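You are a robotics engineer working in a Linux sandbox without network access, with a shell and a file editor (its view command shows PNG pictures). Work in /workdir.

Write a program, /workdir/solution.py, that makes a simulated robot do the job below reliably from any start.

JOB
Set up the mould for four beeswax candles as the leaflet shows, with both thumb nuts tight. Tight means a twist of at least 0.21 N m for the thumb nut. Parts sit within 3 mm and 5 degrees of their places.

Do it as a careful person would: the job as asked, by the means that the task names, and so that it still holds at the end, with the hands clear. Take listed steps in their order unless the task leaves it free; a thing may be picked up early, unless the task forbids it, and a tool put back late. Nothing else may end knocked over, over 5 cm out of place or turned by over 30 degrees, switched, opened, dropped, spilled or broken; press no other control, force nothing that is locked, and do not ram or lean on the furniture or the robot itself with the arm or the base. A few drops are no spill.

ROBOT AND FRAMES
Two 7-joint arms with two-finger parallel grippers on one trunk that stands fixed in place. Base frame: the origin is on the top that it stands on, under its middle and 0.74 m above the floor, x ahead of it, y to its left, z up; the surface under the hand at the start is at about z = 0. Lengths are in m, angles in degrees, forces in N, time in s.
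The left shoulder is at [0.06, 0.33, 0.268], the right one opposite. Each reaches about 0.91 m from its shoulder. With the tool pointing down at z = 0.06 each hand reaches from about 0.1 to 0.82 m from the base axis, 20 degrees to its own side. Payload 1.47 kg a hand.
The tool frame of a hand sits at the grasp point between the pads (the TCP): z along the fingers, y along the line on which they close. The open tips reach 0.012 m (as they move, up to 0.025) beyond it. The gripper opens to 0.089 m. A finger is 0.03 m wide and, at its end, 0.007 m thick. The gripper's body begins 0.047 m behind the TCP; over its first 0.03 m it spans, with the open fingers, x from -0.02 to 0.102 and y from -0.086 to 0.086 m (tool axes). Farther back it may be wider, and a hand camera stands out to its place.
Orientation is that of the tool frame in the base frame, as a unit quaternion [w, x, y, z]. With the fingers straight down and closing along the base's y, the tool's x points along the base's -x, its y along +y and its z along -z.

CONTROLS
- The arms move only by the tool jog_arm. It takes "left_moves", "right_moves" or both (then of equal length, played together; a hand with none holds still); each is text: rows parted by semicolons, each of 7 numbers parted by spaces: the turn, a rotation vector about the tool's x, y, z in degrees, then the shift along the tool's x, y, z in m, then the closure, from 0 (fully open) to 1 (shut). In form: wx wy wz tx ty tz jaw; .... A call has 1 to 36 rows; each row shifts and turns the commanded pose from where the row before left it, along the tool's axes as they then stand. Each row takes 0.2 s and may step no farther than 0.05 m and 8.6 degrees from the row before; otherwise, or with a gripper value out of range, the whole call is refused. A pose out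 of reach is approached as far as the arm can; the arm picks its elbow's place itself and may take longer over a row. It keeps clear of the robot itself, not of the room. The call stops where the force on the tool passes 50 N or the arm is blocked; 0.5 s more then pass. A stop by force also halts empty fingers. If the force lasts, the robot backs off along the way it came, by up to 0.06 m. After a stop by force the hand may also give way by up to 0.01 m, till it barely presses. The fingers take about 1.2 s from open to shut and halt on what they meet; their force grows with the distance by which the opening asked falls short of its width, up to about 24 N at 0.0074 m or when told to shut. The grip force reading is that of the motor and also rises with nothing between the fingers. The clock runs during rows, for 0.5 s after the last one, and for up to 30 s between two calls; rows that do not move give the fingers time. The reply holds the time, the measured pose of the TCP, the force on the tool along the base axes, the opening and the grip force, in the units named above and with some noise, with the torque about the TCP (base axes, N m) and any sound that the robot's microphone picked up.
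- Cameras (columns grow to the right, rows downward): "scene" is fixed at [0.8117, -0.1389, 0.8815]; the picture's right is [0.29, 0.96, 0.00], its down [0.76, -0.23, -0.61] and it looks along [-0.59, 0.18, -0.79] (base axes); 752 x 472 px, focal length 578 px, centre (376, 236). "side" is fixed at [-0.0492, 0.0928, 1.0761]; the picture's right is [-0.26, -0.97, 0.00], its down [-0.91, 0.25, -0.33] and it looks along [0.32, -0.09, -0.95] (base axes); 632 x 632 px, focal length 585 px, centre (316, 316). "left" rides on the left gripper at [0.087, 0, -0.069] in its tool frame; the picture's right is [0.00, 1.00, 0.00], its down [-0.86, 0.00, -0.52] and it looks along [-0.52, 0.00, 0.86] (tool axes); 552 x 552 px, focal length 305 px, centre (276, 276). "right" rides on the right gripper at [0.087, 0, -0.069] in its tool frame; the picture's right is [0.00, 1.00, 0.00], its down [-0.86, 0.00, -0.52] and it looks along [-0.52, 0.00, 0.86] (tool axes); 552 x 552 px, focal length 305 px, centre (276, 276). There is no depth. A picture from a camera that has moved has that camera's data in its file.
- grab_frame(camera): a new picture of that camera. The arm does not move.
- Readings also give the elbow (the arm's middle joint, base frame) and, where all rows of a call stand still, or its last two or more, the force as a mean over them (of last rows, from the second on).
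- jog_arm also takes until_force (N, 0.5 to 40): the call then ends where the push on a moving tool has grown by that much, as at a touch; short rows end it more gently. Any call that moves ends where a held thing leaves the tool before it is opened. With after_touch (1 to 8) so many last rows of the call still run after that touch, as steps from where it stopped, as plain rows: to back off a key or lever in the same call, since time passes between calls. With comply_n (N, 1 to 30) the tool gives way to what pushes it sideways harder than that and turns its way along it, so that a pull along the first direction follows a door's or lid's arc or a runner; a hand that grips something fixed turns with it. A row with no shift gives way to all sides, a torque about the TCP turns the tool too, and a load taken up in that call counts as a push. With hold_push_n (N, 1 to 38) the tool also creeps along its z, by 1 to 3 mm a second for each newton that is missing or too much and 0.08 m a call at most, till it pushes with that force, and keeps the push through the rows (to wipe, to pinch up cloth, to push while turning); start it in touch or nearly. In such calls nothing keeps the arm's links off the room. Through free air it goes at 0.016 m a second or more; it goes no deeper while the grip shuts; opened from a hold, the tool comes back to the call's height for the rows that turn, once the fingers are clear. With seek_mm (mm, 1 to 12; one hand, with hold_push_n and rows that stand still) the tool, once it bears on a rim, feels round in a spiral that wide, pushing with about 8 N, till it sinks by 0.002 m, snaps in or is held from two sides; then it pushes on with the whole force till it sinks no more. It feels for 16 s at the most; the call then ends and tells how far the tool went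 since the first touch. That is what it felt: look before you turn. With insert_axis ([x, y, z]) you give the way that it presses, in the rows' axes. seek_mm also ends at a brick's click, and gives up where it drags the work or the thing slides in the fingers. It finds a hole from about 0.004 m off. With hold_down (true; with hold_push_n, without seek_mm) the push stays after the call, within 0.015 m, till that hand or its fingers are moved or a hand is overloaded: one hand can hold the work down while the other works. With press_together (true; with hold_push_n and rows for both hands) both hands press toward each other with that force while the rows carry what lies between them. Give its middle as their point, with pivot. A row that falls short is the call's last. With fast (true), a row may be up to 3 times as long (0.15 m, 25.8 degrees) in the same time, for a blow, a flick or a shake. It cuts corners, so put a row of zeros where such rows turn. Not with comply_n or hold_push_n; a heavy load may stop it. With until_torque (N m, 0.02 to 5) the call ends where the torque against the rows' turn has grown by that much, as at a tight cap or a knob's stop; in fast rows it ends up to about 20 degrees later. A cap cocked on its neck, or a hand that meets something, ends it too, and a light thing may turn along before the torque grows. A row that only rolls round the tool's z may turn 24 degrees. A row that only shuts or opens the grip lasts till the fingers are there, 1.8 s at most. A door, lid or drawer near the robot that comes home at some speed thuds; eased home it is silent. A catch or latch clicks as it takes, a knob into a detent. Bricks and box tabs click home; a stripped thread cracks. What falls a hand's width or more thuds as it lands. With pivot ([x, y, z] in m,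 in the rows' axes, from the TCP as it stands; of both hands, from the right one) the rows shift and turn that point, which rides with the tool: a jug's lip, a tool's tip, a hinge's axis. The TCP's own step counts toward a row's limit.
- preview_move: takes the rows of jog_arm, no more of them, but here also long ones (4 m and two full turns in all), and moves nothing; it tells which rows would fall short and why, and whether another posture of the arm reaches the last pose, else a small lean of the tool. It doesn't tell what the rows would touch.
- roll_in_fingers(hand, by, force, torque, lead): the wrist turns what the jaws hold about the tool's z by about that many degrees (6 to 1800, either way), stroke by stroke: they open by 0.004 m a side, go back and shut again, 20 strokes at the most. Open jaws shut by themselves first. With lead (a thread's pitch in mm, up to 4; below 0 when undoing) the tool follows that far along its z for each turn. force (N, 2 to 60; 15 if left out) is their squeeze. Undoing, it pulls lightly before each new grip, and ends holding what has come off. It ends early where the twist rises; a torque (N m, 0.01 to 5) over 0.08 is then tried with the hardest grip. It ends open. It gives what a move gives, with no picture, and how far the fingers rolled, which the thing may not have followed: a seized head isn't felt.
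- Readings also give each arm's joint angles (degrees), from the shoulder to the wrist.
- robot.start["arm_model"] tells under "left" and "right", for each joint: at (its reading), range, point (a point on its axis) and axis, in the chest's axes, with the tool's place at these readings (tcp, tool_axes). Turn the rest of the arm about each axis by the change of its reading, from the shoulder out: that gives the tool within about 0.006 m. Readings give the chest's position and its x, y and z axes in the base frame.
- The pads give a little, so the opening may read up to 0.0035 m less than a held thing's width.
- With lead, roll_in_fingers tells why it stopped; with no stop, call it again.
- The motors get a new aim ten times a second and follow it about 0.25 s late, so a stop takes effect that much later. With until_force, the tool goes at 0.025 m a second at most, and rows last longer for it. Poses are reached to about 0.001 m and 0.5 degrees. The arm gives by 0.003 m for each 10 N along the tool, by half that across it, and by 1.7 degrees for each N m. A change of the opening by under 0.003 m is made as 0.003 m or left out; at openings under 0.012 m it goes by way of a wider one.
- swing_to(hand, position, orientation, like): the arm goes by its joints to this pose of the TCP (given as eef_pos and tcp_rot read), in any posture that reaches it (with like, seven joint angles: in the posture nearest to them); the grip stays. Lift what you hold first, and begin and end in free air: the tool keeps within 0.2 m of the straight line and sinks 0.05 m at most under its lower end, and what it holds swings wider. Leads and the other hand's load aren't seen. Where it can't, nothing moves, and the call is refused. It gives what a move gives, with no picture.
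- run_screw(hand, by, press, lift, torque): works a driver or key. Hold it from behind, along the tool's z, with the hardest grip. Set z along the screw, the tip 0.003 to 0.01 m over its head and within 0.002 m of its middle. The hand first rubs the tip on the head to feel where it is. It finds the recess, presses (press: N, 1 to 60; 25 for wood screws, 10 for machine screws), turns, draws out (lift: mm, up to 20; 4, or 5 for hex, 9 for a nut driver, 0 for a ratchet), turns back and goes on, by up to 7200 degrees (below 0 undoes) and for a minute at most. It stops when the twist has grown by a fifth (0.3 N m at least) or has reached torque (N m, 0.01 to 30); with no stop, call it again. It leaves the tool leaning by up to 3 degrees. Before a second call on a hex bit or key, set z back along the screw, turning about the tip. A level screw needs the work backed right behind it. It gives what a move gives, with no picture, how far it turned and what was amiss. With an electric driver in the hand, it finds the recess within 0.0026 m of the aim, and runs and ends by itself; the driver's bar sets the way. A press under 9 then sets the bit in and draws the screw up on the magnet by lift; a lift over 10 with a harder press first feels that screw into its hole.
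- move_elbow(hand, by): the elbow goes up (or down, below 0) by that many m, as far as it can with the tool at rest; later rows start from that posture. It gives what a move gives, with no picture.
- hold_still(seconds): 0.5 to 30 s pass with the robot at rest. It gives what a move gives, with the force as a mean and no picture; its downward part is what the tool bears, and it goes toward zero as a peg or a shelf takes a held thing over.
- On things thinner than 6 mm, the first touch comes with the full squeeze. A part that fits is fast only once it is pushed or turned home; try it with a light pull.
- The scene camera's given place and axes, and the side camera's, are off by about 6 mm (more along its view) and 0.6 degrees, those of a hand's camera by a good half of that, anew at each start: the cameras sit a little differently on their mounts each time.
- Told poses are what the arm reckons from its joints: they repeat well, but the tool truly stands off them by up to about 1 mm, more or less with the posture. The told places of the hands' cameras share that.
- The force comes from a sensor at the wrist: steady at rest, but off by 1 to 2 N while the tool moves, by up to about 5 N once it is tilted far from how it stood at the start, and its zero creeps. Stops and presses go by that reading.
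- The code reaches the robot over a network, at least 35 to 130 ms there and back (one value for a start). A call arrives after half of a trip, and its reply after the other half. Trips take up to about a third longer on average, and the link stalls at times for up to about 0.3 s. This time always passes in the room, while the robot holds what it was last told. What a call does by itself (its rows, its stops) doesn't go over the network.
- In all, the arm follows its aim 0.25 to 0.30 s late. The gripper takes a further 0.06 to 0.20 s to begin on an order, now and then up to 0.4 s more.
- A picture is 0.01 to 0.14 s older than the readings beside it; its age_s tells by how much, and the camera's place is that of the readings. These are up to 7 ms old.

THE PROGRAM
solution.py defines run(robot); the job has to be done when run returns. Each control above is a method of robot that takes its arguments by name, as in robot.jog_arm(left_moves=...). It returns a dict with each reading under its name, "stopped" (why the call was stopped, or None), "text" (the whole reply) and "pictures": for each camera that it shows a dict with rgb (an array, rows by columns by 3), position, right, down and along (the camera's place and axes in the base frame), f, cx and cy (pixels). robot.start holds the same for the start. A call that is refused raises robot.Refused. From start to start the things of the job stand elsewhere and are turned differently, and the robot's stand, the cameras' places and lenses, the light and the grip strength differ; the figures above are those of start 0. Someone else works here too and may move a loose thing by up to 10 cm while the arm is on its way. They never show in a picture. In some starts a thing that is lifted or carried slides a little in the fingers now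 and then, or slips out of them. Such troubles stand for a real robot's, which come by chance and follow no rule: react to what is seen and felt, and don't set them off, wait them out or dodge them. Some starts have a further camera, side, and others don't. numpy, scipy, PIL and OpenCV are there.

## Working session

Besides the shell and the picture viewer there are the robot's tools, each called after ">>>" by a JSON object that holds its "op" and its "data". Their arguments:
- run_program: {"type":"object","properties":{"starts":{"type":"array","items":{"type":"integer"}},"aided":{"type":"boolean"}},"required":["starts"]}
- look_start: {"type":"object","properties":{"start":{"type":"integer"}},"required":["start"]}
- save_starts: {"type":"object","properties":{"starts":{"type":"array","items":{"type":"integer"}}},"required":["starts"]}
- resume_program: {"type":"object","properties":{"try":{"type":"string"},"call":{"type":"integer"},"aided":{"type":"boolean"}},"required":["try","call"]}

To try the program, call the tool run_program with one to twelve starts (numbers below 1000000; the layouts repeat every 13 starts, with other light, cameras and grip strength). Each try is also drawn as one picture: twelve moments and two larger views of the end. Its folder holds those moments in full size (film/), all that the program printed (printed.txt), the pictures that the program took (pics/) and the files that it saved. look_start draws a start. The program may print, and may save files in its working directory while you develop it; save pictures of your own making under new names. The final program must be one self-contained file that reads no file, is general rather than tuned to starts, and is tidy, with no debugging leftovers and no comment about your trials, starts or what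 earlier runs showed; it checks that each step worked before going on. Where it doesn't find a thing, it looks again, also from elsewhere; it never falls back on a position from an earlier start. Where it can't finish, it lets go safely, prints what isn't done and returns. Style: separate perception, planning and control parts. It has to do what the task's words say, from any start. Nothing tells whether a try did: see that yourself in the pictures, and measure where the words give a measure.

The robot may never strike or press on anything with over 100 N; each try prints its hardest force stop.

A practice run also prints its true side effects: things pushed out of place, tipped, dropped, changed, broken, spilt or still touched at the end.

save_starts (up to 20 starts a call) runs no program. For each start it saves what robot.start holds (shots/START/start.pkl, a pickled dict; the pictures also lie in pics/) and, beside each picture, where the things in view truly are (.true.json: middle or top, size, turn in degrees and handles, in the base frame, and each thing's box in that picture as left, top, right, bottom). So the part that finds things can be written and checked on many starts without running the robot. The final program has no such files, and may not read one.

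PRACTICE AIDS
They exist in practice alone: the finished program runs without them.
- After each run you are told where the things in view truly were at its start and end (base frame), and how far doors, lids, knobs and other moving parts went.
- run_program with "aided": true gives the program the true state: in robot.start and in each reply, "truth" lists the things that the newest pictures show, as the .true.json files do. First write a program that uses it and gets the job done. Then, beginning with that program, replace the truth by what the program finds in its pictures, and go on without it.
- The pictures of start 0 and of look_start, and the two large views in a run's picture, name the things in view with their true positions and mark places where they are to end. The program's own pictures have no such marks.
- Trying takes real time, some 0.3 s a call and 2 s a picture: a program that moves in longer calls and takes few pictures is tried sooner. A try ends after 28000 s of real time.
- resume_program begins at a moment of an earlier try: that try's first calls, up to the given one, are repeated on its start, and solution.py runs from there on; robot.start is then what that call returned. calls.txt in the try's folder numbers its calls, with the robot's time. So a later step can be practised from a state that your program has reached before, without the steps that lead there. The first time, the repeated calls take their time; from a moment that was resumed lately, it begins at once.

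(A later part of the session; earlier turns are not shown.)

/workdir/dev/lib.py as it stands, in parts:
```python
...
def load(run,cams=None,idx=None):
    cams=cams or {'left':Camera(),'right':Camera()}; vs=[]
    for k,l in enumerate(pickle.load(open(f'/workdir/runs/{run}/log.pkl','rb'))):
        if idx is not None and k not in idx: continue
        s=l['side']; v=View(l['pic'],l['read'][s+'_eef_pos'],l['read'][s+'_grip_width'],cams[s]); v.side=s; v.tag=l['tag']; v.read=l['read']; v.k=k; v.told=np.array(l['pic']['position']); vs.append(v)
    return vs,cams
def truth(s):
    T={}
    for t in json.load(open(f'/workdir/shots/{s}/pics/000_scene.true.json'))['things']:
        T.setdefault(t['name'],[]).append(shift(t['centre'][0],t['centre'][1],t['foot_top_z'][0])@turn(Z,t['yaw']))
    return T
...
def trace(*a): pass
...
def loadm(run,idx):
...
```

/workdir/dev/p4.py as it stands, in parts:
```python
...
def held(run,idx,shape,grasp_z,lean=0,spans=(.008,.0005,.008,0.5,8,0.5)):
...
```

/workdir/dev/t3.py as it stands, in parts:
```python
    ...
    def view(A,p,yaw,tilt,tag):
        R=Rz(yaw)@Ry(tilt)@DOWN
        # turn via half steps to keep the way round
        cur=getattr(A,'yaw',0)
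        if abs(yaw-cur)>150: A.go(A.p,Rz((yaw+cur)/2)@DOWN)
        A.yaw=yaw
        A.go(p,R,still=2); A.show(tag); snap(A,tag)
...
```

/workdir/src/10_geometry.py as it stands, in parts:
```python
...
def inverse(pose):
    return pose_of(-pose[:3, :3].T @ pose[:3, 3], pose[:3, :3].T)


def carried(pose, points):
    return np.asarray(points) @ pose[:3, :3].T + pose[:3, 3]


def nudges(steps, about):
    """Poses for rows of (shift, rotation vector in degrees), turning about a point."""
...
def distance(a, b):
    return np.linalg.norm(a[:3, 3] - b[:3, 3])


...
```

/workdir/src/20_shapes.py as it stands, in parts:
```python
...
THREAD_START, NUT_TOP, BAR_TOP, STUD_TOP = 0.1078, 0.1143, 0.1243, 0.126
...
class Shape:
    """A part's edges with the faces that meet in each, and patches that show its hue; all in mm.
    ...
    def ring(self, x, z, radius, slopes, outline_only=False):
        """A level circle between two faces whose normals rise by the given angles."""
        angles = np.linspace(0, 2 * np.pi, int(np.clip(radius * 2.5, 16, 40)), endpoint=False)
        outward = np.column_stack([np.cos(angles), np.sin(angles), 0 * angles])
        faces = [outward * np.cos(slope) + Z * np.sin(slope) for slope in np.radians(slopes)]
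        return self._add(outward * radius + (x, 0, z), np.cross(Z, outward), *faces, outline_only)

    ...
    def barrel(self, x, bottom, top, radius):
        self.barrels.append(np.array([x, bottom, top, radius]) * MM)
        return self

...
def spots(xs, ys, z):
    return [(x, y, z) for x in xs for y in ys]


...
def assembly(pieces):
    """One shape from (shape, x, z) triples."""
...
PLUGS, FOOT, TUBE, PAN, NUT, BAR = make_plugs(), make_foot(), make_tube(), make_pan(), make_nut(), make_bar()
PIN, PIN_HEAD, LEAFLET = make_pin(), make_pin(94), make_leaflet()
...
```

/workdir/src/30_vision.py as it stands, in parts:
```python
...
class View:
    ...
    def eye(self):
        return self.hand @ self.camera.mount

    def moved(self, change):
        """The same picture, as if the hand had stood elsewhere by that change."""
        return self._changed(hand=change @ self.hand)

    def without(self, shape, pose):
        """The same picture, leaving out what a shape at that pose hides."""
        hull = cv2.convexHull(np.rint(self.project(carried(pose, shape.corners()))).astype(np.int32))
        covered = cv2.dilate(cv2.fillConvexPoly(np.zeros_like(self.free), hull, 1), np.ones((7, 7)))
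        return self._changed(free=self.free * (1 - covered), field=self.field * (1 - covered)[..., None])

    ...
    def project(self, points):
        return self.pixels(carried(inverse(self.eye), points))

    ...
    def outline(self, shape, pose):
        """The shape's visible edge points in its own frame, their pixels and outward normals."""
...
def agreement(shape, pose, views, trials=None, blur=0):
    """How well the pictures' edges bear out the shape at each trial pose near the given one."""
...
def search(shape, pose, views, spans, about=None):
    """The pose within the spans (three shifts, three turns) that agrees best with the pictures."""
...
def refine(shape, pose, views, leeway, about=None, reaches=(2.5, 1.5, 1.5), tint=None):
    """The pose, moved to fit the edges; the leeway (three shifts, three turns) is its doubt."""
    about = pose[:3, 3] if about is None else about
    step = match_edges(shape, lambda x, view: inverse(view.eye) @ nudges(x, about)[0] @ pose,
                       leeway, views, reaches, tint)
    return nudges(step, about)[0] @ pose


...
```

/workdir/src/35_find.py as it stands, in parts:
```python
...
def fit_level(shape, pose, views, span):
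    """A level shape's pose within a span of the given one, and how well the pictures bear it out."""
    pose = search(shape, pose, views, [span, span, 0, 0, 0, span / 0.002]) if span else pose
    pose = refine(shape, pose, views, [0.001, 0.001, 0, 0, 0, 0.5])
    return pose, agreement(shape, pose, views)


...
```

```bash
cd /workdir && cut -c1-150 runs/036_start1/trace.txt; python3 - <<'E'
import pickle
for k,t in pickle.load(open('/workdir/runs/036_start1/truth.pkl','rb')):
    if t:
        th=t if isinstance(t,list) else t.get('things',t)
        print(k,[(x['centre'],x['tilt'],x['foot_top_z']) for x in th if ('pin' in x['name'] and x['centre'][2]>0.1) or 'bar' in x['name']])
E
```

```text
t0 p-1 plan  pin:uprR[ 360 -172   65]t0e1.00h1.0 [right 0.015 0.092 0 90 0 False]
t694 p0 see <0.3 -0.5 0.0|0.0 0.0 0.0> 0.86 0.75 0.86
t697 p1 see <0.3 -0.2 0.0|0.0 0.0 0.0> 0.84 0.58 0.87
t698 p1 took wick pin right <360.7 -172.7 124.8|127.1 -127.3 0.2> 14.8 27.4
t702 p2 hold <-0.3 -0.0 -0.5|0.0 0.2 -0.0> 0.93
t702 p2 mould <0.7 0.5 0.0|0.0 0.0 0.1> 0.88
t709 p4 bar <-1.0 0.6 0.0|0.0 0.0 0.5> 0.93 0.93
t709 p4 hold <4.5 -0.8 -2.4|-0.1 -0.9 -0.0> 0.91
t711 p6 bar <-0.4 0.6 0.0|0.0 0.0 0.5> 0.92 0.93
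t711 p6 hold <0.9 -0.2 -0.1|-0.1 -0.4 -0.0> 0.94
t713 p6 lined up <-0.1 -0.7 99.6|-0.0 -0.1 0.0>
t715 p8 TOUCH True <224.7 -40.8 121.2|0.1 -0.1 87.0> <227.9 30.5 0.0|-0.0 -0.0 -93.0>
t715 p8 entry True <1.5 -0.1 -93.3|0.0 -0.1 -0.0>
t716 p10 bar <-0.4 0.5 0.0|0.0 0.0 0.5> 0.94 0.93
t716 p10 hold <0.3 -0.1 -0.0|-0.1 -0.1 -0.0> 0.9
t718 p10 lined up <-0.4 -0.1 99.6|-0.0 0.3 0.0>
t720 p12 TOUCH True <224.4 -41.3 121.0|-0.3 0.2 87.0> <227.9 30.6 0.0|-0.0 -0.0 -93.0>
t720 p12 entry True <1.3 0.2 -93.2|0.0 0.3 -0.0>
t722 p14 bar <-0.2 0.5 0.0|0.0 0.0 0.5> 0.89 0.92
t722 p14 hold <-3.4 0.4 2.2|0.3 0.3 -0.0> 0.9
t724 p14 lined up <0.5 0.3 99.5|0.2 -0.2 -0.0>
t726 p16 TOUCH False <224.1 -41.7 118.5|0.3 0.1 87.0> <228.0 30.5 0.0|-0.0 -0.0 -93.0>
t726 p16 entry False <1.0 -0.4 -90.7|-0.2 -0.2 0.0>
t730 p16 down True 3.9 [-0.9 -1.3  0.5]
t733 p17 seated wick pin <0.1 -0.6 -0.2|0.0 0.0 -0.0> 0.88 0.81
t733 p17 plan  pin:uprR[ 356 -222   65]t0e1.00h1.0 [right 0.015 0.092 0 90 0 False]
t742 p18 see <1.0 -0.5 0.0|0.0 0.0 0.0> 0.77 0.71 0.77
t745 p19 see <0.1 -0.1 0.0|0.0 0.0 0.0> 0.83 0.54 0.9
t746 p19 took wick pin right <357.0 -222.3 125.4|127.2 -127.2 -0.2> 14.8 27.7
t748 p19 miss [-0.7  1.   1. ] [0.2 0.1 0. ]
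t751 p20 hold <2.6 1.5 -1.8|1.0 -0.4 0.0> 0.95
t751 p20 mould <-0.5 -0.9 0.0|0.0 0.0 -0.2> 0.85
t758 p22 bar <-0.5 1.4 0.0|0.0 0.0 0.4> 0.9 0.84
t758 p22 hold <-1.2 -2.0 1.1|-0.9 -0.1 0.0> 0.94
t760 p22 lined up <0.3 0.3 100.1|-0.1 0.2 0.1>
t763 p22 miss [-0.9  1.2  0.2] [-0.4 -0.2  0.1]
t763 p24 TOUCH False <225.4 7.0 118.5|-0.4 -0.2 87.0> <226.8 30.2 0.0|-0.0 -0.0 -93.1>
t763 p24 entry False <-0.4 0.8 -90.7|0.4 0.2 -0.1>
t767 p24 down True 15.2 [ 2.8 -0.4 -0.1]
t769 p24 down True 3.2 [ 0.2 -0.8  0.3]
t771 p25 seated wick pin <0.2 0.6 -0.2|0.0 0.0 -0.0> 0.86 0.85
0 [([0.228, 0.031, 0.119], 0, [0.114, 0.124])]
1 [([0.228, 0.031, 0.119], 0, [0.114, 0.124])]
2 [([0.334, -0.045, 0.227], 1, [0.169, 0.284]), ([0.228, 0.031, 0.119], 0, [0.114, 0.124])]
3 [([0.224, -0.041, 0.194], 1, [0.136, 0.251]), ([0.228, 0.031, 0.119], 0, [0.114, 0.124])]
4 [([0.224, -0.041, 0.194], 1, [0.136, 0.251]), ([0.228, 0.031, 0.119], 0, [0.114, 0.124])]
5 [([0.223, -0.045, 0.194], 0, [0.137, 0.251]), ([0.228, 0.031, 0.119], 0, [0.114, 0.124])]
6 [([0.223, -0.045, 0.194], 0, [0.137, 0.251]), ([0.228, 0.031, 0.119], 0, [0.114, 0.124])]
7 [([0.223, -0.044, 0.181], 0, [0.124, 0.238]), ([0.228, 0.031, 0.119], 0, [0.114, 0.124])]
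8 [([0.223, -0.044, 0.181], 0, [0.124, 0.238]), ([0.228, 0.031, 0.119], 0, [0.114, 0.124])]
9 [([0.223, -0.045, 0.195], 0, [0.138, 0.253]), ([0.228, 0.031, 0.119], 0, [0.114, 0.124])]
10 [([0.223, -0.045, 0.195], 0, [0.138, 0.253]), ([0.228, 0.031, 0.119], 0, [0.114, 0.124])]
11 [([0.223, -0.044, 0.181], 1, [0.124, 0.239]), ([0.228, 0.031, 0.119], 0, [0.114, 0.124])]
12 [([0.223, -0.044, 0.181], 1, [0.124, 0.239]), ([0.228, 0.031, 0.119], 0, [0.114, 0.124])]
13 [([0.223, -0.045, 0.195], 1, [0.138, 0.253]), ([0.228, 0.031, 0.119], 0, [0.114, 0.124])]
14 [([0.223, -0.045, 0.195], 1, [0.138, 0.253]), ([0.228, 0.031, 0.119], 0, [0.114, 0.124])]
15 [([0.223, -0.042, 0.176], 0, [0.119, 0.234]), ([0.228, 0.03, 0.119], 0, [0.114, 0.124])]
16 [([0.223, -0.042, 0.176], 0, [0.119, 0.234]), ([0.228, 0.03, 0.119], 0, [0.114, 0.124])]
17 [([0.227, 0.03, 0.119], 0, [0.114, 0.124])]
18 [([0.227, 0.03, 0.119], 0, [0.114, 0.124])]
19 [([0.227, 0.03, 0.119], 0, [0.114, 0.124])]
20 [([0.337, 0.002, 0.227], 1, [0.17, 0.284]), ([0.227, 0.03, 0.119], 0, [0.114, 0.124])]
21 [([0.227, 0.006, 0.195], 1, [0.138, 0.253]), ([0.227, 0.03, 0.119], 0, [0.114, 0.124])]
22 [([0.227, 0.006, 0.195], 1, [0.138, 0.253]), ([0.227, 0.03, 0.119], 0, [0.114, 0.124])]
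23 [([0.224, 0.007, 0.176], 1, [0.119, 0.234]), ([0.227, 0.03, 0.119], 0, [0.114, 0.124])]
24 [([0.224, 0.007, 0.176], 1, [0.119, 0.234]), ([0.227, 0.03, 0.119], 0, [0.114, 0.124])]
25 [([0.227, 0.03, 0.119], 0, [0.114, 0.124])]
```

```bash
cd /workdir && cat > dev/x.py <<'E'
exec(open('/workdir/dev/lib.py').read())
vs=loadm('036_start1',[3,4,5,6,7,8])
def crop(v,c,w,h,sc,over=[]):
    im=v.image[...,::-1]; x,y=int(c[0]-w/2),int(c[1]-h/2); x=np.clip(x,0,552-w); y=np.clip(y,0,552-h)
    im=cv2.resize(np.clip(im[y:y+h,x:x+w],0,255).astype(np.uint8),None,fx=sc,fy=sc,interpolation=cv2.INTER_CUBIC)
    for col,px in over:
        for q in px[::2]: cv2.circle(im,tuple((((q-(x,y))+0.5)*sc*4-2).astype(int)),3,col,-1,cv2.LINE_AA,2)
    return im[::-1,::-1]
ims=[]
own,side=vs[0],vs[1]
A=own.hand@own.held; B=own.hand@vs[2].held
for v,c in((own,carried(A,np.array([0,0,0.085]))),(own,carried(A,np.array([0,0,0.01]))),(side,carried(A,np.array([0,0,0.04])))):
    c=v.project(c)
    ims.append(crop(v,c,50,150,5)); ims.append(crop(v,c,50,150,5,[((0,255,0),v.outline(PIN,A)[1]),((0,0,255),v.outline(PIN,B)[1])]))
cv2.imwrite('v/a.png',np.hstack(ims))
E
python3 dev/x.py
```

```text
(no output)
```

View /workdir/v/a.png

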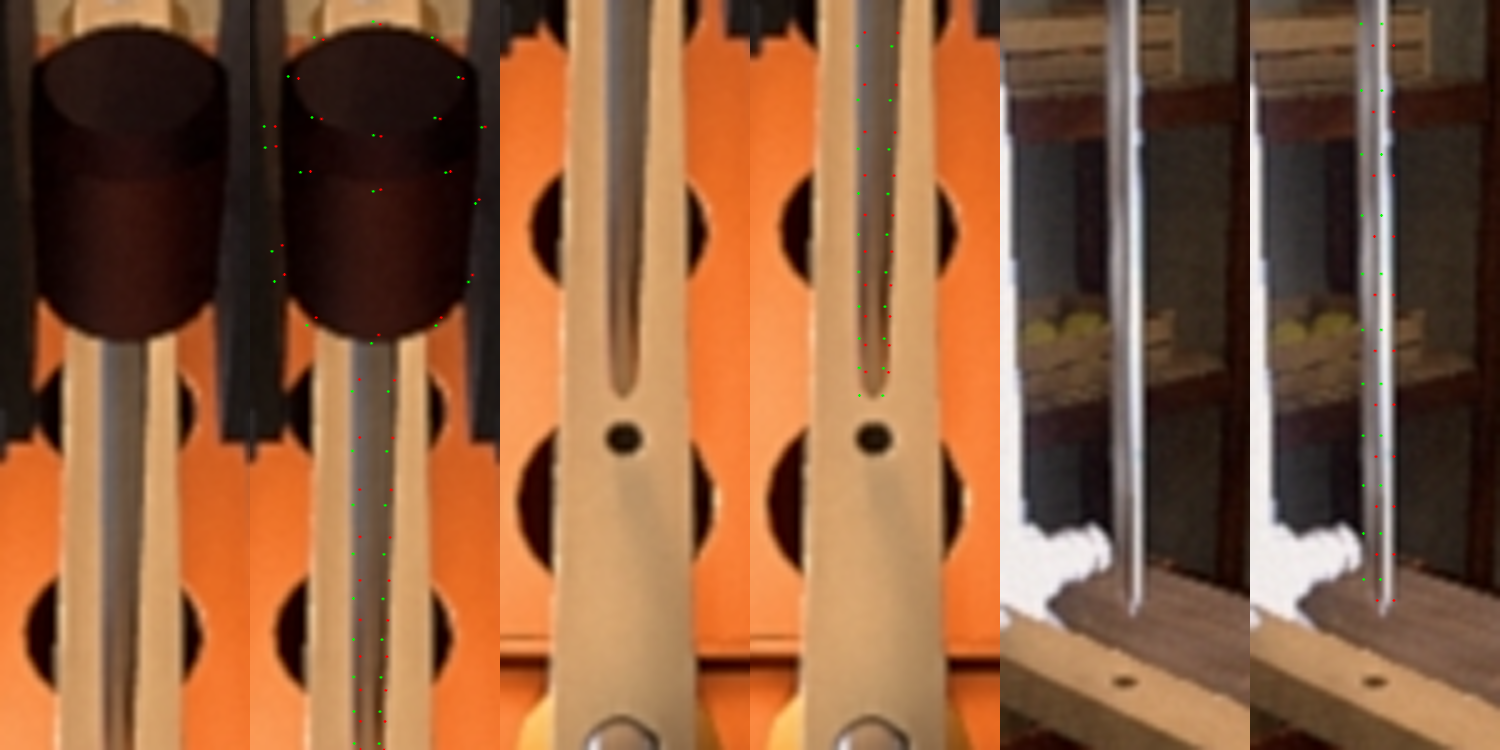

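```bash
cd /workdir && sed -n 1,94p src/20_shapes.py; grep -n "PIN\b\|PIN_" src/35_find.py src/10_geometry.py
```

```text
# ======================================================================================
# The parts. Each has its origin under its middle, z up and x along its length.
# ======================================================================================
CELLS = (-0.072, -0.024, 0.024, 0.072)
STUDS = (-0.114, 0.114)
FOOT_TOP, PLUG_TOP, TUBE_TOP, PAN_TOP, END_WALL_TOP = 0.016, 0.025, 0.096, 0.100, 0.108
THREAD_START, NUT_TOP, BAR_TOP, STUD_TOP = 0.1078, 0.1143, 0.1243, 0.126
BOARD_TOP, RAIL_TOP = 0.008, 0.016
NUT_PITCH, PIN_SHAFT = 0.00125, 0.0965


class Shape:
    """A part's edges with the faces that meet in each, and patches that show its hue; all in mm.

    A hue is (log red/green, log green/blue).
    """

    def __init__(self, name, hue=None, patches=((0, 0, 0),)):
        self.name, self.hue, self.patches = name, hue, np.array(patches, float) * MM
        self.rows, self.barrels, self.blocks = [], [], []

    def _add(self, points, tangents, face_a, face_b, outline_only):
        parts = np.broadcast_arrays(points * MM, tangents, face_a, face_b)
        self.rows.append(np.column_stack([*parts, np.full(len(points), outline_only)]))
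        return self

    def line(self, a, b, face_a, face_b, outline_only=False):
        a, b = np.array(a, float), np.array(b, float)
        count = max(2, int(np.linalg.norm(b - a) / 5))
        along = (np.arange(count)[:, None] + 0.5) / count
        return self._add(a + along * (b - a), unit(b - a), face_a, face_b, outline_only)

    def ring(self, x, z, radius, slopes, outline_only=False):
        """A level circle between two faces whose normals rise by the given angles."""
        angles = np.linspace(0, 2 * np.pi, int(np.clip(radius * 2.5, 16, 40)), endpoint=False)
        outward = np.column_stack([np.cos(angles), np.sin(angles), 0 * angles])
        faces = [outward * np.cos(slope) + Z * np.sin(slope) for slope in np.radians(slopes)]
        return self._add(outward * radius + (x, 0, z), np.cross(Z, outward), *faces, outline_only)

    def hole(self, x, bottom, top, radius):
        return self.ring(x, top, radius, (90, 90)).ring(x, bottom, radius, (-90, -90))

    def barrel(self, x, bottom, top, radius):
        self.barrels.append(np.array([x, bottom, top, radius]) * MM)
        return self

    def disc(self, bottom, top, radius):
        self.ring(0, top, radius, (0, 90)).ring(0, bottom, radius, (0, -90))
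        return self.barrel(0, bottom, top, radius)

    def block(self, low, high, outline_only=False):
        corners = np.array([low, high], float)
        self.blocks.append(corners * MM)
        for k in range(3):
            i, j = (k + 1) % 3, (k + 2) % 3
            for side_i, side_j in np.ndindex(2, 2):
                ends = corners.copy()
                ends[:, i], ends[:, j] = corners[side_i, i], corners[side_j, j]
                if ends[1, k] - ends[0, k] > 7:
                    faces = np.eye(3)[[i, j]] * [[2 * side_i - 1], [2 * side_j - 1]]
                    self.line(*ends, *faces, outline_only)
        return self

    def edges(self, eye):
        """Points, tangents and outward directions of the edges seen from the eye."""
        rows = np.vstack(self.rows)
        sight = unit(eye - rows[:, :3])
        facing = [(rows[:, k:k + 3] * sight).sum(1) > 0.03 for k in (6, 9)]
        rows = rows[np.where(rows[:, 12], facing[0] ^ facing[1], facing[0] | facing[1])]
        found = [np.column_stack([rows[:, :6], rows[:, 6:9] + rows[:, 9:12]])]
        for x, bottom, top, radius in self.barrels:
            away = np.hypot(eye[0] - x, eye[1])
            if away < 1.3 * radius:
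                continue
            count = max(2, int((top - bottom) / 0.004))
            heights = bottom + (np.arange(count) + 0.5) / count * (top - bottom)
            for side in (-1, 1):
                angle = np.arctan2(eye[1], eye[0] - x) + side * np.arccos(radius / away)
                outward = np.array([np.cos(angle), np.sin(angle), 0])
                points = x * X + radius * outward + heights[:, None] * Z
                found.append(np.column_stack(np.broadcast_arrays(points, Z, outward)))
        found = np.vstack(found)
        found = found[~self._hidden(found[:, :3], eye)]
        return found[:, :3], found[:, 3:6], found[:, 6:9]

    @property
    def middle(self):
        corners = self.corners()
        return (corners.min(0) + corners.max(0)) / 2

    def corners(self):
        """Points that span the part."""
        return np.vstack([rows[:, :3] for rows in self.rows] + [[(x, 0, bottom)] for x, bottom, _, _ in self.barrels])
src/35_find.py:73:        self.looks = PIN_HEAD if part is PIN and racked else part
src/35_find.py:82:          Rest(PIN, shift(z=BOARD_TOP), 0.120, edges=0.2, hue=0.4, racked=True),
src/35_find.py:89:          Rest(PIN, tipped(86, 0.104, 0.0074), 0.006, np.arange(0, 360, 3), hue=0.4),
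src/35_find.py:183:    looks, seat = PIN_HEAD if place.part is PIN else place.part, place.pose(foot)
src/35_find.py:187:    return distance(seen, seat) < 0.003 and (edges > 0.3 and hue > 0.3 if place.part is PIN else edges > 0.65)
src/35_find.py:203:    if part is PIN:
```

```bash
cd /workdir && cat > dev/x.py <<'E'
exec(open('/workdir/dev/lib.py').read())
def mk(r,head=7.4,z0=4):
    shape = Shape('wick pin')
    shape.barrel(0, z0, 96.5, r).barrel(0, 96.5, 111, head).ring(0, 96.5, head, (0, -90), True)
    return shape.ring(0, 111, head, (0, 30)).ring(0, 114, 5.6, (30, 90))
for run,idx in(('036_start1',[3,4]),('036_start1',[21,22]),('035_start1',[99,100]),('035_start1',[119,120]),('026_start2',[89,90])):
    vs=loadm(run,idx); own,side=vs
    P=own.hand@own.held; out=[]
    for r in(1.5,1.7,1.8,1.9,2,2.1,2.2,2.4):
        sh=Shape('s').barrel(0,6,94,r); row=[]
        for v in vs:
            p=search(sh,P,[v],[0.003,0.003,0,1,1,0]); row.append(agreement(sh,p,[v]))
        out.append(f'{r}:{row[0]:.2f}/{row[1]:.2f}')
    print(run,own.tag,side.tag,*out)
E
python3 dev/x.py
```

```text
Traceback (most recent call last):
  File "/workdir/dev/x.py", line 12, in <module>
    p=search(sh,P,[v],[0.003,0.003,0,1,1,0]); row.append(agreement(sh,p,[v]))
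  File "/workdir/src/30_vision.py", line 151, in search
    order = np.argsort(-agreement(shape, middle, views, trials, blur))[:40]
                        ~~~~~~~~~^^^^^^^^^^^^^^^^^^^^^^^^^^^^^^^^^^^^
  File "/workdir/src/30_vision.py", line 122, in agreement
    points, pixels, normals = view.outline(shape, pose)
                              ~~~~~~~~~~~~^^^^^^^^^^^^^
  File "/workdir/src/30_vision.py", line 86, in outline
    points, tangents, outward = shape.edges(inverse(relative)[:3, 3])
                                ~~~~~~~~~~~^^^^^^^^^^^^^^^^^^^^^^^^^^
  File "/workdir/src/20_shapes.py", line 67, in edges
    rows = np.vstack(self.rows)
ValueError: need at least one array to concatenate
```

```bash
cd /workdir && sed -i "s/sh=Shape('s').barrel(0,6,94,r)/sh=Shape('s').barrel(0,6,94,r).ring(0,50,0.1,(0,0),True)/" dev/x.py && python3 dev/x.py
```

```text
036_start1 right left 1.5:1.15/0.94 1.7:1.26/0.89 1.8:1.31/0.91 1.9:1.28/0.98 2:1.28/1.05 2.1:1.23/1.12 2.2:1.17/1.18 2.4:1.02/1.28
036_start1 right left 1.5:1.12/1.03 1.7:1.24/0.92 1.8:1.25/0.89 1.9:1.20/0.90 2:1.14/0.94 2.1:1.08/0.99 2.2:0.98/1.08 2.4:0.88/1.22
035_start1 right left 1.5:1.20/0.93 1.7:1.23/0.89 1.8:1.25/0.94 1.9:1.22/1.00 2:1.17/1.06 2.1:1.12/1.12 2.2:1.06/1.18 2.4:0.89/1.26
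035_start1 right left 1.5:1.22/1.03 1.7:1.23/1.03 1.8:1.21/1.02 1.9:1.14/1.00 2:1.10/0.97 2.1:1.03/1.03 2.2:0.96/1.08 2.4:0.87/1.17
026_start2 right left 1.5:0.99/0.94 1.7:1.20/1.04 1.8:1.25/1.10 1.9:1.28/1.16 2:1.26/1.22 2.1:1.22/1.27 2.2:1.17/1.31 2.4:0.97/1.36
```

```bash
cd /workdir && cat > dev/x.py <<'E'
exec(open('/workdir/dev/lib.py').read())
def crop(v,c,w,h,sc,over=[]):
    im=v.image[...,::-1]; x,y=int(c[0]-w/2),int(c[1]-h/2); x=np.clip(x,0,552-w); y=np.clip(y,0,552-h)
    im=cv2.resize(np.clip(im[y:y+h,x:x+w],0,255).astype(np.uint8),None,fx=sc,fy=sc,interpolation=cv2.INTER_CUBIC)
    for col,px in over:
        for q in px: cv2.circle(im,tuple((((q-(x,y))+0.5)*sc*4-2).astype(int)),5,col,-1,cv2.LINE_AA,2)
    return im[::-1,::-1]
rows=[]
for run,pairs in(('036_start1',[(3,4),(21,22)]),('035_start1',[(99,100),(119,120)]),('026_start2',[(89,90),(95,96)])):
    ims=[]
    for idx in pairs:
        own,side=loadm(run,idx); A=own.hand@own.held
        for v in(own,side): ims.append(crop(v,v.project(carried(A,np.array([0,0,0.002]))),30,30,10))
    rows.append(np.hstack(ims))
cv2.imwrite('v/a.png',np.vstack(rows))
E
python3 dev/x.py
```

```text
(no output)
```

View /workdir/v/a.png

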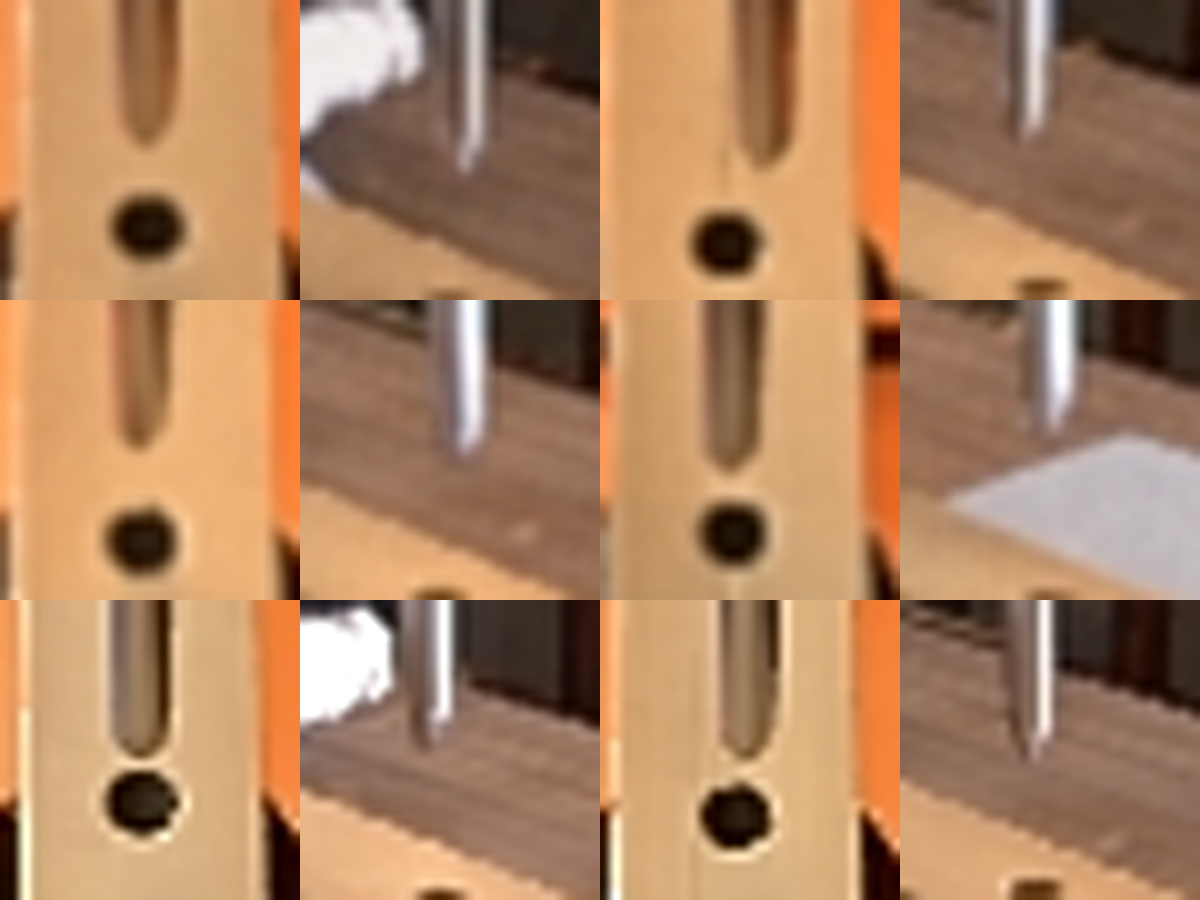

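```bash
cd /workdir && cat > dev/pinfit.py <<'E'
exec(open('/workdir/dev/lib.py').read())
import re
def pairs(run):
    return [int(m[1]) for m in re.finditer(r' p(\d+) bar <',open(f'/workdir/runs/{run}/trace.txt').read())]
def prepared(run,foot):
    out=[]; bar=assembly([(BAR,0,NUT_TOP)])
    for k in pairs(run):
        own,side=loadm(run,[k-1,k])
        f,s=fit_level(bar,foot,[own.without(PIN,own.hand@own.held)],0.002); f,s=fit_level(bar,f,[own.without(PIN,own.hand@own.held)],0)
        g,t=fit_level(bar,f,[side],0.003); out.append((k,own,side.moved(f@inverse(g)),f))
    return out
def mk(r=2,cone=4,rt=0.4):
    shape = Shape('wick pin', (0.9, 0.16), spots((-3, 3), (-3, 3), 108) + spots((0,), (0,), 102))
    shape.barrel(0, cone, 96.5, r).barrel(0, 96.5, 111, 7.4).ring(0, 96.5, 7.4, (0, -90), True)
    a=np.degrees(np.arctan2(r-rt,cone))
    shape.ring(0,0,rt,(-a,-90),True).ring(0,cone,r,(0,-a),True).ring(0,cone/2,(r+rt)/2,(-a+12,-a-12),True)
    return shape.ring(0, 111, 7.4, (0, 30)).ring(0, 114, 5.6, (30, 90))
def fit(part,held,pads,views):
    views = [view.moved(inverse(views[0].hand)) for view in views]
    spans, leeway = [0.006, 0.001, 0.008, 1, 12, 0], [0.001, 0.0005, 0.002, 0.5, 2, 0.5]
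    kept, slid = (refine(part, pose, views, leeway, pads) for pose in (held, search(part, held, views, spans, pads)))
    return [(kept, agreement(part, kept, views)), (slid, agreement(part, slid, views))]
def hs(p): return f'{p[0,3]*1e3:5.1f} {p[1,3]*1e3:4.1f} {p[2,3]*1e3:5.1f} l{np.degrees(np.arcsin(p[0,2])):4.1f}'
if __name__=='__main__':
    run=sys.argv[1]; foot=pickle.load(open(f'/workdir/runs/{sys.argv[2] if len(sys.argv)>2 else run}/ck.pkl','rb'))[-1]['foot']
    for k,own,side,f in prepared(run,foot):
        print(k,hs(own.held),'|',*[f'{hs(p)} {s:.2f} |' for sh in(mk(),) for p,s in fit(sh,own.held,0.0135*Z,[own,side])])
E
python3 dev/pinfit.py 036_start1 035_start1;  python3 dev/pinfit.py 035_start1
```

```text
4  -0.0 -0.0 117.1 l-0.1 |  -1.4 -0.3 117.6 l 0.2 0.99 |  -2.1 -0.3 119.3 l-0.4 1.03 |
6  -4.6 -0.8 119.5 l 0.7 |  -3.5 -0.3 119.8 l-0.0 0.91 |   1.0 -0.3 120.1 l-2.6 0.92 |
10  -5.4 -1.0 119.6 l 1.1 |  -3.4 -0.3 119.5 l 0.1 0.90 |  -4.2 -0.2 117.1 l 2.0 0.92 |
14  -5.7 -1.1 119.6 l 1.2 |  -3.6 -0.3 119.6 l 0.1 0.90 |  -2.8 -0.2 117.7 l 0.9 0.90 |
22  -2.1  1.5 119.2 l 0.4 |  -1.6 -0.0 119.6 l-0.1 0.94 |  -1.5 -0.1 119.9 l-0.3 0.94 |
62  -2.8 -0.2 118.3 l 0.4 |  -2.2 -0.6 118.7 l-0.1 0.98 |  -2.3 -0.6 118.9 l-0.1 0.98 |
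64  -4.9 -1.0 119.3 l 0.9 |  -3.0 -0.6 119.1 l 0.1 0.92 |  -3.0 -0.5 119.0 l 0.1 0.92 |
66  -5.1 -0.9 119.1 l 1.1 |  -3.9 -0.6 118.9 l 0.7 0.92 |  -3.7 -0.5 117.3 l 1.5 0.93 |
68  -5.2 -1.0 119.0 l 1.2 |  -3.6 -0.6 119.1 l 0.4 0.92 |  -4.3 -0.4 117.7 l 1.6 0.97 |
70  -5.9 -0.9 118.8 l 1.7 |  -3.3 -0.5 118.7 l 0.4 0.93 |  -3.1 -0.5 118.4 l 0.5 0.93 |
72  -5.6 -0.9 118.6 l 1.7 |  -3.8 -0.5 118.7 l 0.7 0.87 |  -0.3 -0.2 120.7 l-2.2 0.92 |
74  -5.3 -0.9 118.8 l 1.3 |  -3.7 -0.5 118.7 l 0.7 0.91 |  -3.8 -0.4 118.1 l 1.1 0.92 |
77  -4.5 -0.1 118.7 l 1.0 |  -3.0 -0.4 119.2 l-0.1 0.94 |  -3.0 -0.3 119.5 l-0.2 0.93 |
79  -5.1  0.1 118.9 l 1.2 |  -3.6 -0.4 118.8 l 0.5 0.91 |  -4.1 -0.3 117.8 l 1.3 0.93 |
81  -1.4 -0.0 117.4 l 0.2 |  -2.4 -0.3 118.3 l 0.2 0.86 |  -3.2 -0.3 120.0 l-0.5 0.96 |
83  -6.2 -0.8 118.9 l 1.7 |  -4.2 -0.4 118.8 l 0.8 0.89 |  -1.1 -0.4 121.2 l-2.1 0.89 |
85  -6.1 -0.9 118.9 l 1.7 |  -4.0 -0.4 118.6 l 0.8 0.91 |  -0.9 -0.4 120.3 l-1.7 0.92 |
87  -5.9 -0.9 118.9 l 1.5 |  -4.1 -0.4 118.9 l 0.5 0.89 |  -0.8 -0.4 120.5 l-1.9 0.91 |
89  -6.0 -0.9 119.0 l 1.5 |  -3.7 -0.4 119.0 l 0.3 0.92 |  -3.5 -0.3 118.2 l 0.8 0.91 |
91  -5.6 -0.9 118.8 l 1.4 |  -3.8 -0.3 118.6 l 0.6 0.90 |  -0.5 -0.3 121.2 l-2.4 0.88 |
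94  -3.1 -1.8 117.9 l 0.7 |  -2.5 -0.4 118.1 l 0.2 0.94 |  -2.9 -0.3 119.9 l-0.5 0.99 |
100  -0.6  0.4 117.0 l 0.3 |  -1.7  0.2 117.3 l 0.7 0.89 |  -2.3  0.2 118.7 l 0.2 0.97 |
106  -2.0  0.5 119.0 l-0.2 |  -2.1  0.4 118.7 l 0.0 0.97 |  -2.1  0.5 118.5 l 0.1 0.97 |
108  -3.3  0.6 119.1 l 0.4 |  -4.5 -0.0 119.4 l 0.9 0.81 |  -6.9 -0.3 119.2 l 2.3 0.95 |
110  -6.8 -0.5 118.8 l 2.5 |  -6.2 -0.2 118.7 l 2.2 0.86 |  -3.6  0.0 119.9 l 0.2 0.92 |
112  -6.7 -0.4 118.8 l 2.5 |  -6.4 -0.3 119.2 l 2.1 0.81 |  -8.2 -0.4 117.4 l 4.0 0.90 |
114  -5.9 -0.2 118.6 l 2.2 |  -6.0 -0.1 118.5 l 2.3 0.79 |  -7.0 -0.3 116.9 l 3.6 0.87 |
120  -2.8 -0.4 118.5 l 0.4 |  -1.7 -0.0 118.0 l 0.2 0.93 |  -1.6  0.0 117.8 l 0.3 0.94 |
122  -3.5 -0.3 118.4 l 0.8 |  -2.4  0.0 117.9 l 0.5 0.85 |   2.0 -0.4 119.9 l-3.0 0.89 |
124  -3.4 -0.2 118.3 l 0.8 |  -2.0 -0.2 117.7 l 0.5 0.87 |   2.7  0.2 119.1 l-3.0 0.91 |
126  -3.3 -0.2 118.2 l 0.8 |  -2.6 -0.4 117.9 l 0.7 0.88 |   1.0 -0.5 119.6 l-2.3 0.92 |
128  -3.0 -0.3 118.0 l 0.8 |  -1.9 -0.1 118.0 l 0.2 0.90 |  -1.7  0.1 117.5 l 0.4 0.91 |
```

```bash
cd /workdir && cat > dev/x.py <<'E'
exec(open('/workdir/dev/lib.py').read())
import re
def crop(v,c,w,h,sc,over=[]):
    im=v.image[...,::-1]; x,y=int(c[0]-w/2),int(c[1]-h/2); x=np.clip(x,0,552-w); y=np.clip(y,0,552-h)
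    im=cv2.resize(np.clip(im[y:y+h,x:x+w],0,255).astype(np.uint8),None,fx=sc,fy=sc,interpolation=cv2.INTER_CUBIC)
    return im[::-1,::-1]
ims=[]
for run in ['035_start1','026_start2','024_start2','024_start3']+[f'022_start{k}' for k in range(2,13)]:
    try: T=open(f'runs/{run}/trace.txt').read()
    except Exception: print(run,'no trace'); continue
    ks=[int(m[1])+1 for m in re.finditer(r' p(\d+) took wick pin',T)]
    print(run,ks)
    for k in ks[:3]:
        v=loadm(run,[k])[0]; A=v.hand@v.held; ims.append(crop(v,v.project(carried(A,np.array([0,0,0.012]))),30,60,4))
while len(ims)%12: ims.append(ims[0]*0)
cv2.imwrite('v/a.png',np.vstack([np.hstack(ims[i:i+12]) for i in range(0,len(ims),12)]))
E
python3 dev/x.py; ls runs/022_start5 | head
```

```text
035_start1 [60, 98, 104, 118]
026_start2 [67, 94, 100, 108]
024_start2 [61, 67, 79]
024_start3 [61, 67, 73, 79]
022_start2 no trace
022_start3 no trace
022_start4 no trace
022_start5 no trace
022_start6 no trace
022_start7 no trace
022_start8 no trace
022_start9 no trace
022_start10 no trace
022_start11 no trace
022_start12 no trace
calls.txt
film
film.png
log.pkl
pics
printed.txt
solution.py
```

View /workdir/v/a.png

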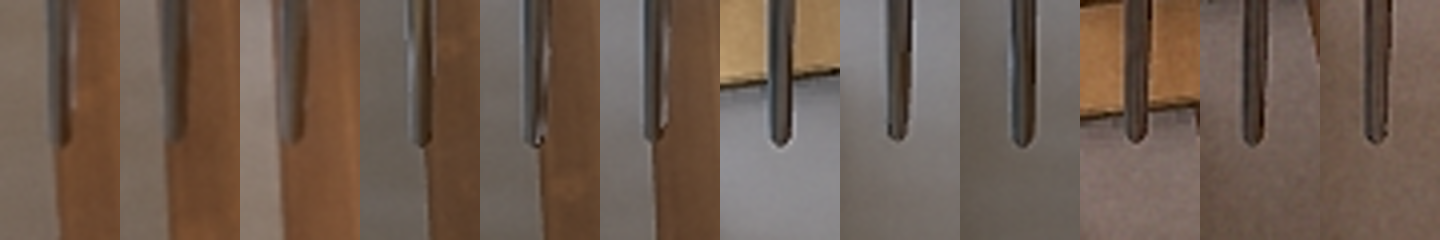

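```bash
cd /workdir && cat > dev/pinfit.py <<'E'
exec(open('/workdir/dev/lib.py').read())
import re
def point(shape):
    return shape.ring(0, 0, 0.4, (-22, -90), True).ring(0, 2, 1.2, (-10, -34), True).ring(0, 4, 2, (0, -22), True)
def mk():
    shape = Shape('wick pin', (0.9, 0.16), spots((-3, 3), (-3, 3), 108) + spots((0,), (0,), 102))
    point(shape).barrel(0, 4, 96.5, 1.9).barrel(0, 96.5, 111, 7.4).ring(0, 96.5, 7.4, (0, -90), True)
    return shape.ring(0, 111, 7.4, (0, 30)).ring(0, 114, 5.6, (30, 90))
PIN2=mk(); TIP=point(Shape('pin point')).barrel(0,4,20,1.9)
def fit(held,pads,view,felt=False):
    views=[view.moved(inverse(view.hand@held))]; about=carried(inverse(held),pads); I=np.eye(4)
    spans, leeway = [0.006*felt, 0.001, 0.008*(not felt), 1, 12, 0], [0.002*felt, 0.0005, 0.002*(not felt), 0.5, 2, 0]
    fits=[]
    for pose,bonus in((I,0.05),(search(PIN2,I,views,spans,about),0)):
        pose=refine(PIN2,pose,views,leeway,about)
        head=carried(pose,0.105*Z); leans=np.arange(-8,8.01,0.1)
        trials=nudges(np.array([[0,dy,0,0,l,0] for l in leans for dy in(-0.0004,0,0.0004)]),head)@pose
        sc=agreement(TIP,pose,views,trials).reshape(-1,3).max(1)-0.01*np.abs(leans); k=sc.argmax()
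        pose=refine(PIN2,nudges(np.array([0,0,0,0,leans[k],0]),head)[0]@pose,views,leeway,about,(1.5,1.5))
        fits.append((held@pose,agreement(PIN2,pose,views)+bonus,sc[k],np.max(sc[np.abs(leans-leans[k])>1.5])))
    return max(fits,key=lambda f:f[1])
def hs(p): return f'{p[0,3]*1e3:4.1f} {p[1,3]*1e3:4.1f} {p[2,3]*1e3:5.1f} l{np.degrees(np.arcsin(p[0,2])):4.1f}'
rng=np.random.default_rng(0)
for run in sys.argv[1:]:
    T=open(f'/workdir/runs/{run}/trace.txt').read(); L=pickle.load(open(f'/workdir/runs/{run}/log.pkl','rb'))
    for k0 in [int(m[1])+1 for m in re.finditer(r' p(\d+) took wick pin',T)]:
        ks=[k for k in range(k0,min(len(L),k0+8)) if L[k]['part']=='wick pin' and L[k]['side']==L[k0]['side']]
        ks=[k for k in ks if all(L[j]['part']=='wick pin' or L[j]['side']!=L[k0]['side'] for j in range(k0,k))][:4]
        h0=L[k0]['held']; print(run,'grasp',hs(h0))
        for v in loadm(run,ks):
            pads=0.0135*Z; p,s,t,t2=fit(h0,pads,v); errs=[]
            for _ in range(3):
                h=nudges(np.array([0,0,rng.uniform(-0.005,0.002),0,rng.uniform(-7,7),0]),pads)[0]@h0
                errs.append(distance(fit(h,pads,v)[0],p)*1000)
            print('  ',v.k,hs(p),f'{s:.2f} tip {t:.2f}/{t2:.2f}',np.round(errs,1))
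E
time python3 dev/pinfit.py 036_start1 035_start1 026_start2 024_start3
```

```text
036_start1 grasp -0.3  0.0 116.6 l 0.0
   2 -1.2 -0.2 117.0 l 0.5 0.84 tip 0.69/0.25 [0.1 1.3 0.4]
   3 -1.0 -0.3 117.0 l 0.4 1.19 tip 1.21/0.86 [0.1 0.3 0.3]
   5  2.3 -0.3 117.3 l-1.4 1.14 tip 1.09/0.63 [0.2 0.1 0. ]
   7 -0.9 -0.3 117.0 l 0.3 1.05 tip 0.92/0.58 [0.1 1.2 0.3]
036_start1 grasp  0.5  0.0 117.4 l-0.0
   20 -0.2  0.3 117.6 l 0.3 0.78 tip 0.60/0.36 [0.1 0.4 0.1]
   21 -0.4 -0.1 117.5 l 0.5 1.12 tip 1.17/0.50 [0.  0.5 0.2]
   23  0.2 -0.4 117.6 l 0.1 1.09 tip 1.14/0.50 [0.3 0.1 0.1]
035_start1 grasp -0.4  0.0 116.6 l 0.1
   60 -1.5 -0.7 116.6 l 0.8 0.81 tip 0.67/0.25 [0.1 0.4 0.2]
   61 -1.3 -0.6 116.7 l 0.6 1.09 tip 1.04/0.92 [0.8 0.1 0.3]
   63  3.6 -0.6 116.9 l-2.0 1.10 tip 1.07/0.63 [0.6 0.1 0.9]
   65 -5.5 -0.5 116.4 l 2.9 0.97 tip 0.66/0.62 [0.6 0.3 0.3]
035_start1 grasp -0.0  0.0 117.0 l 0.2
   98 -1.5  0.4 116.7 l 1.0 0.73 tip 0.59/0.37 [0.9 0.4 0.2]
   99 -1.4  0.1 116.7 l 0.9 1.12 tip 1.16/0.83 [0.4 0.1 0.1]
035_start1 grasp -0.1  0.0 116.6 l 0.0
   104 -1.6  0.2 116.7 l 0.9 0.75 tip 0.62/0.33 [0.4 0.  0.3]
   105 -1.2  0.4 116.7 l 0.7 1.11 tip 1.18/0.85 [0.3 0.3 0.6]
   107 -5.7 -0.3 116.6 l 3.1 1.10 tip 1.09/0.80 [0.4 1.7 0.5]
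   109 -2.1 -0.1 116.7 l 1.2 1.05 tip 1.11/0.54 [0.4 0.7 0.7]
035_start1 grasp -0.3  0.0 116.8 l 0.1
   118 -1.6  0.1 117.0 l 0.8 0.72 tip 0.49/0.26 [0.2 0.1 0.4]
   119 -1.2  0.0 116.9 l 0.6 1.05 tip 1.13/0.96 [0.6 0.1 0.2]
   121  3.3 -0.4 117.2 l-1.9 1.04 tip 1.04/0.63 [0.  0.3 0.2]
   123  3.6 -0.1 117.0 l-2.0 1.04 tip 1.01/0.61 [0.2 0.1 0.5]
026_start2 grasp -0.1  0.0 123.1 l 0.1
   67  0.5 -0.7 122.7 l-0.2 0.72 tip 0.44/0.19 [0.3 0.5 0. ]
   68  5.2 -0.8 122.6 l-2.8 0.82 tip 0.67/0.67 [0.  0.1 0.1]
   70  5.1 -0.9 122.7 l-2.8 1.06 tip 1.00/0.51 [0.7 0.2 0.5]
   72  4.2 -0.8 122.8 l-2.3 1.07 tip 1.09/0.44 [1.  0.6 0.9]
026_start2 grasp  0.0  0.0 122.3 l-0.1
   94  0.1 -0.0 122.2 l-0.1 0.86 tip 0.65/0.60 [0.4 0.4 0.3]
   95 -0.1  0.1 122.3 l-0.0 0.98 tip 0.95/0.80 [0.2 0.3 0.1]
026_start2 grasp -0.1  0.0 122.9 l 0.0
   100 -0.7  0.0 122.8 l 0.4 0.77 tip 0.75/0.22 [1.1 0.2 0.7]
   101 -0.5  0.2 122.8 l 0.2 1.00 tip 0.93/0.46 [0.  0.7 0.6]
   103 -0.6  0.2 122.8 l 0.3 0.96 tip 0.73/0.66 [0.2 0.1 0.2]
026_start2 grasp  0.4  0.0 123.0 l-0.1
   108  1.2 -0.7 122.8 l-0.5 0.88 tip 0.82/0.40 [0.4 0.4 0.5]
   109  1.2 -0.6 122.8 l-0.5 1.05 tip 0.93/0.93 [7.2 0.  6.8]
024_start3 grasp  0.1  0.0 122.6 l 0.1
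   61 -0.5 -0.5 122.3 l 0.3 1.03 tip 1.09/0.53 [0.3 0.1 0.8]
   62 -0.4 -0.4 122.2 l 0.3 1.07 tip 1.01/0.84 [0.1 0.6 0.4]
024_start3 grasp -0.5  0.0 122.9 l 0.2
   67 -0.9  0.1 122.7 l 0.4 1.05 tip 1.27/0.54 [0.2 0.4 0.5]
   68 -1.0  0.1 122.7 l 0.4 1.05 tip 1.00/0.91 [0.2 0.6 7.4]
024_start3 grasp  0.4  0.0 123.1 l-0.3
   73  0.4 -0.4 122.8 l-0.3 1.12 tip 1.23/0.60 [0.  0.2 0.3]
   74  7.2 -0.3 122.8 l-4.0 1.00 tip 0.91/0.86 [1.1 0.1 0.3]
024_start3 grasp -0.8  0.0 123.0 l 0.3
   79 -1.3 -0.2 123.0 l 0.5 1.07 tip 1.08/0.47 [0.1 0.  0.5]
   80 -1.0 -0.2 123.0 l 0.4 0.96 tip 1.02/0.90 [0.2 0.6 0.4]
   81  3.3 -0.1 123.1 l-2.0 0.98 tip 0.96/0.74 [1.  0.  0.2]
   82 -4.3  0.6 123.1 l 2.2 0.92 tip 0.83/0.70 [0.6 1.  0.3]
real	0m14.296s
user	0m14.235s
sys	0m0.398s
```

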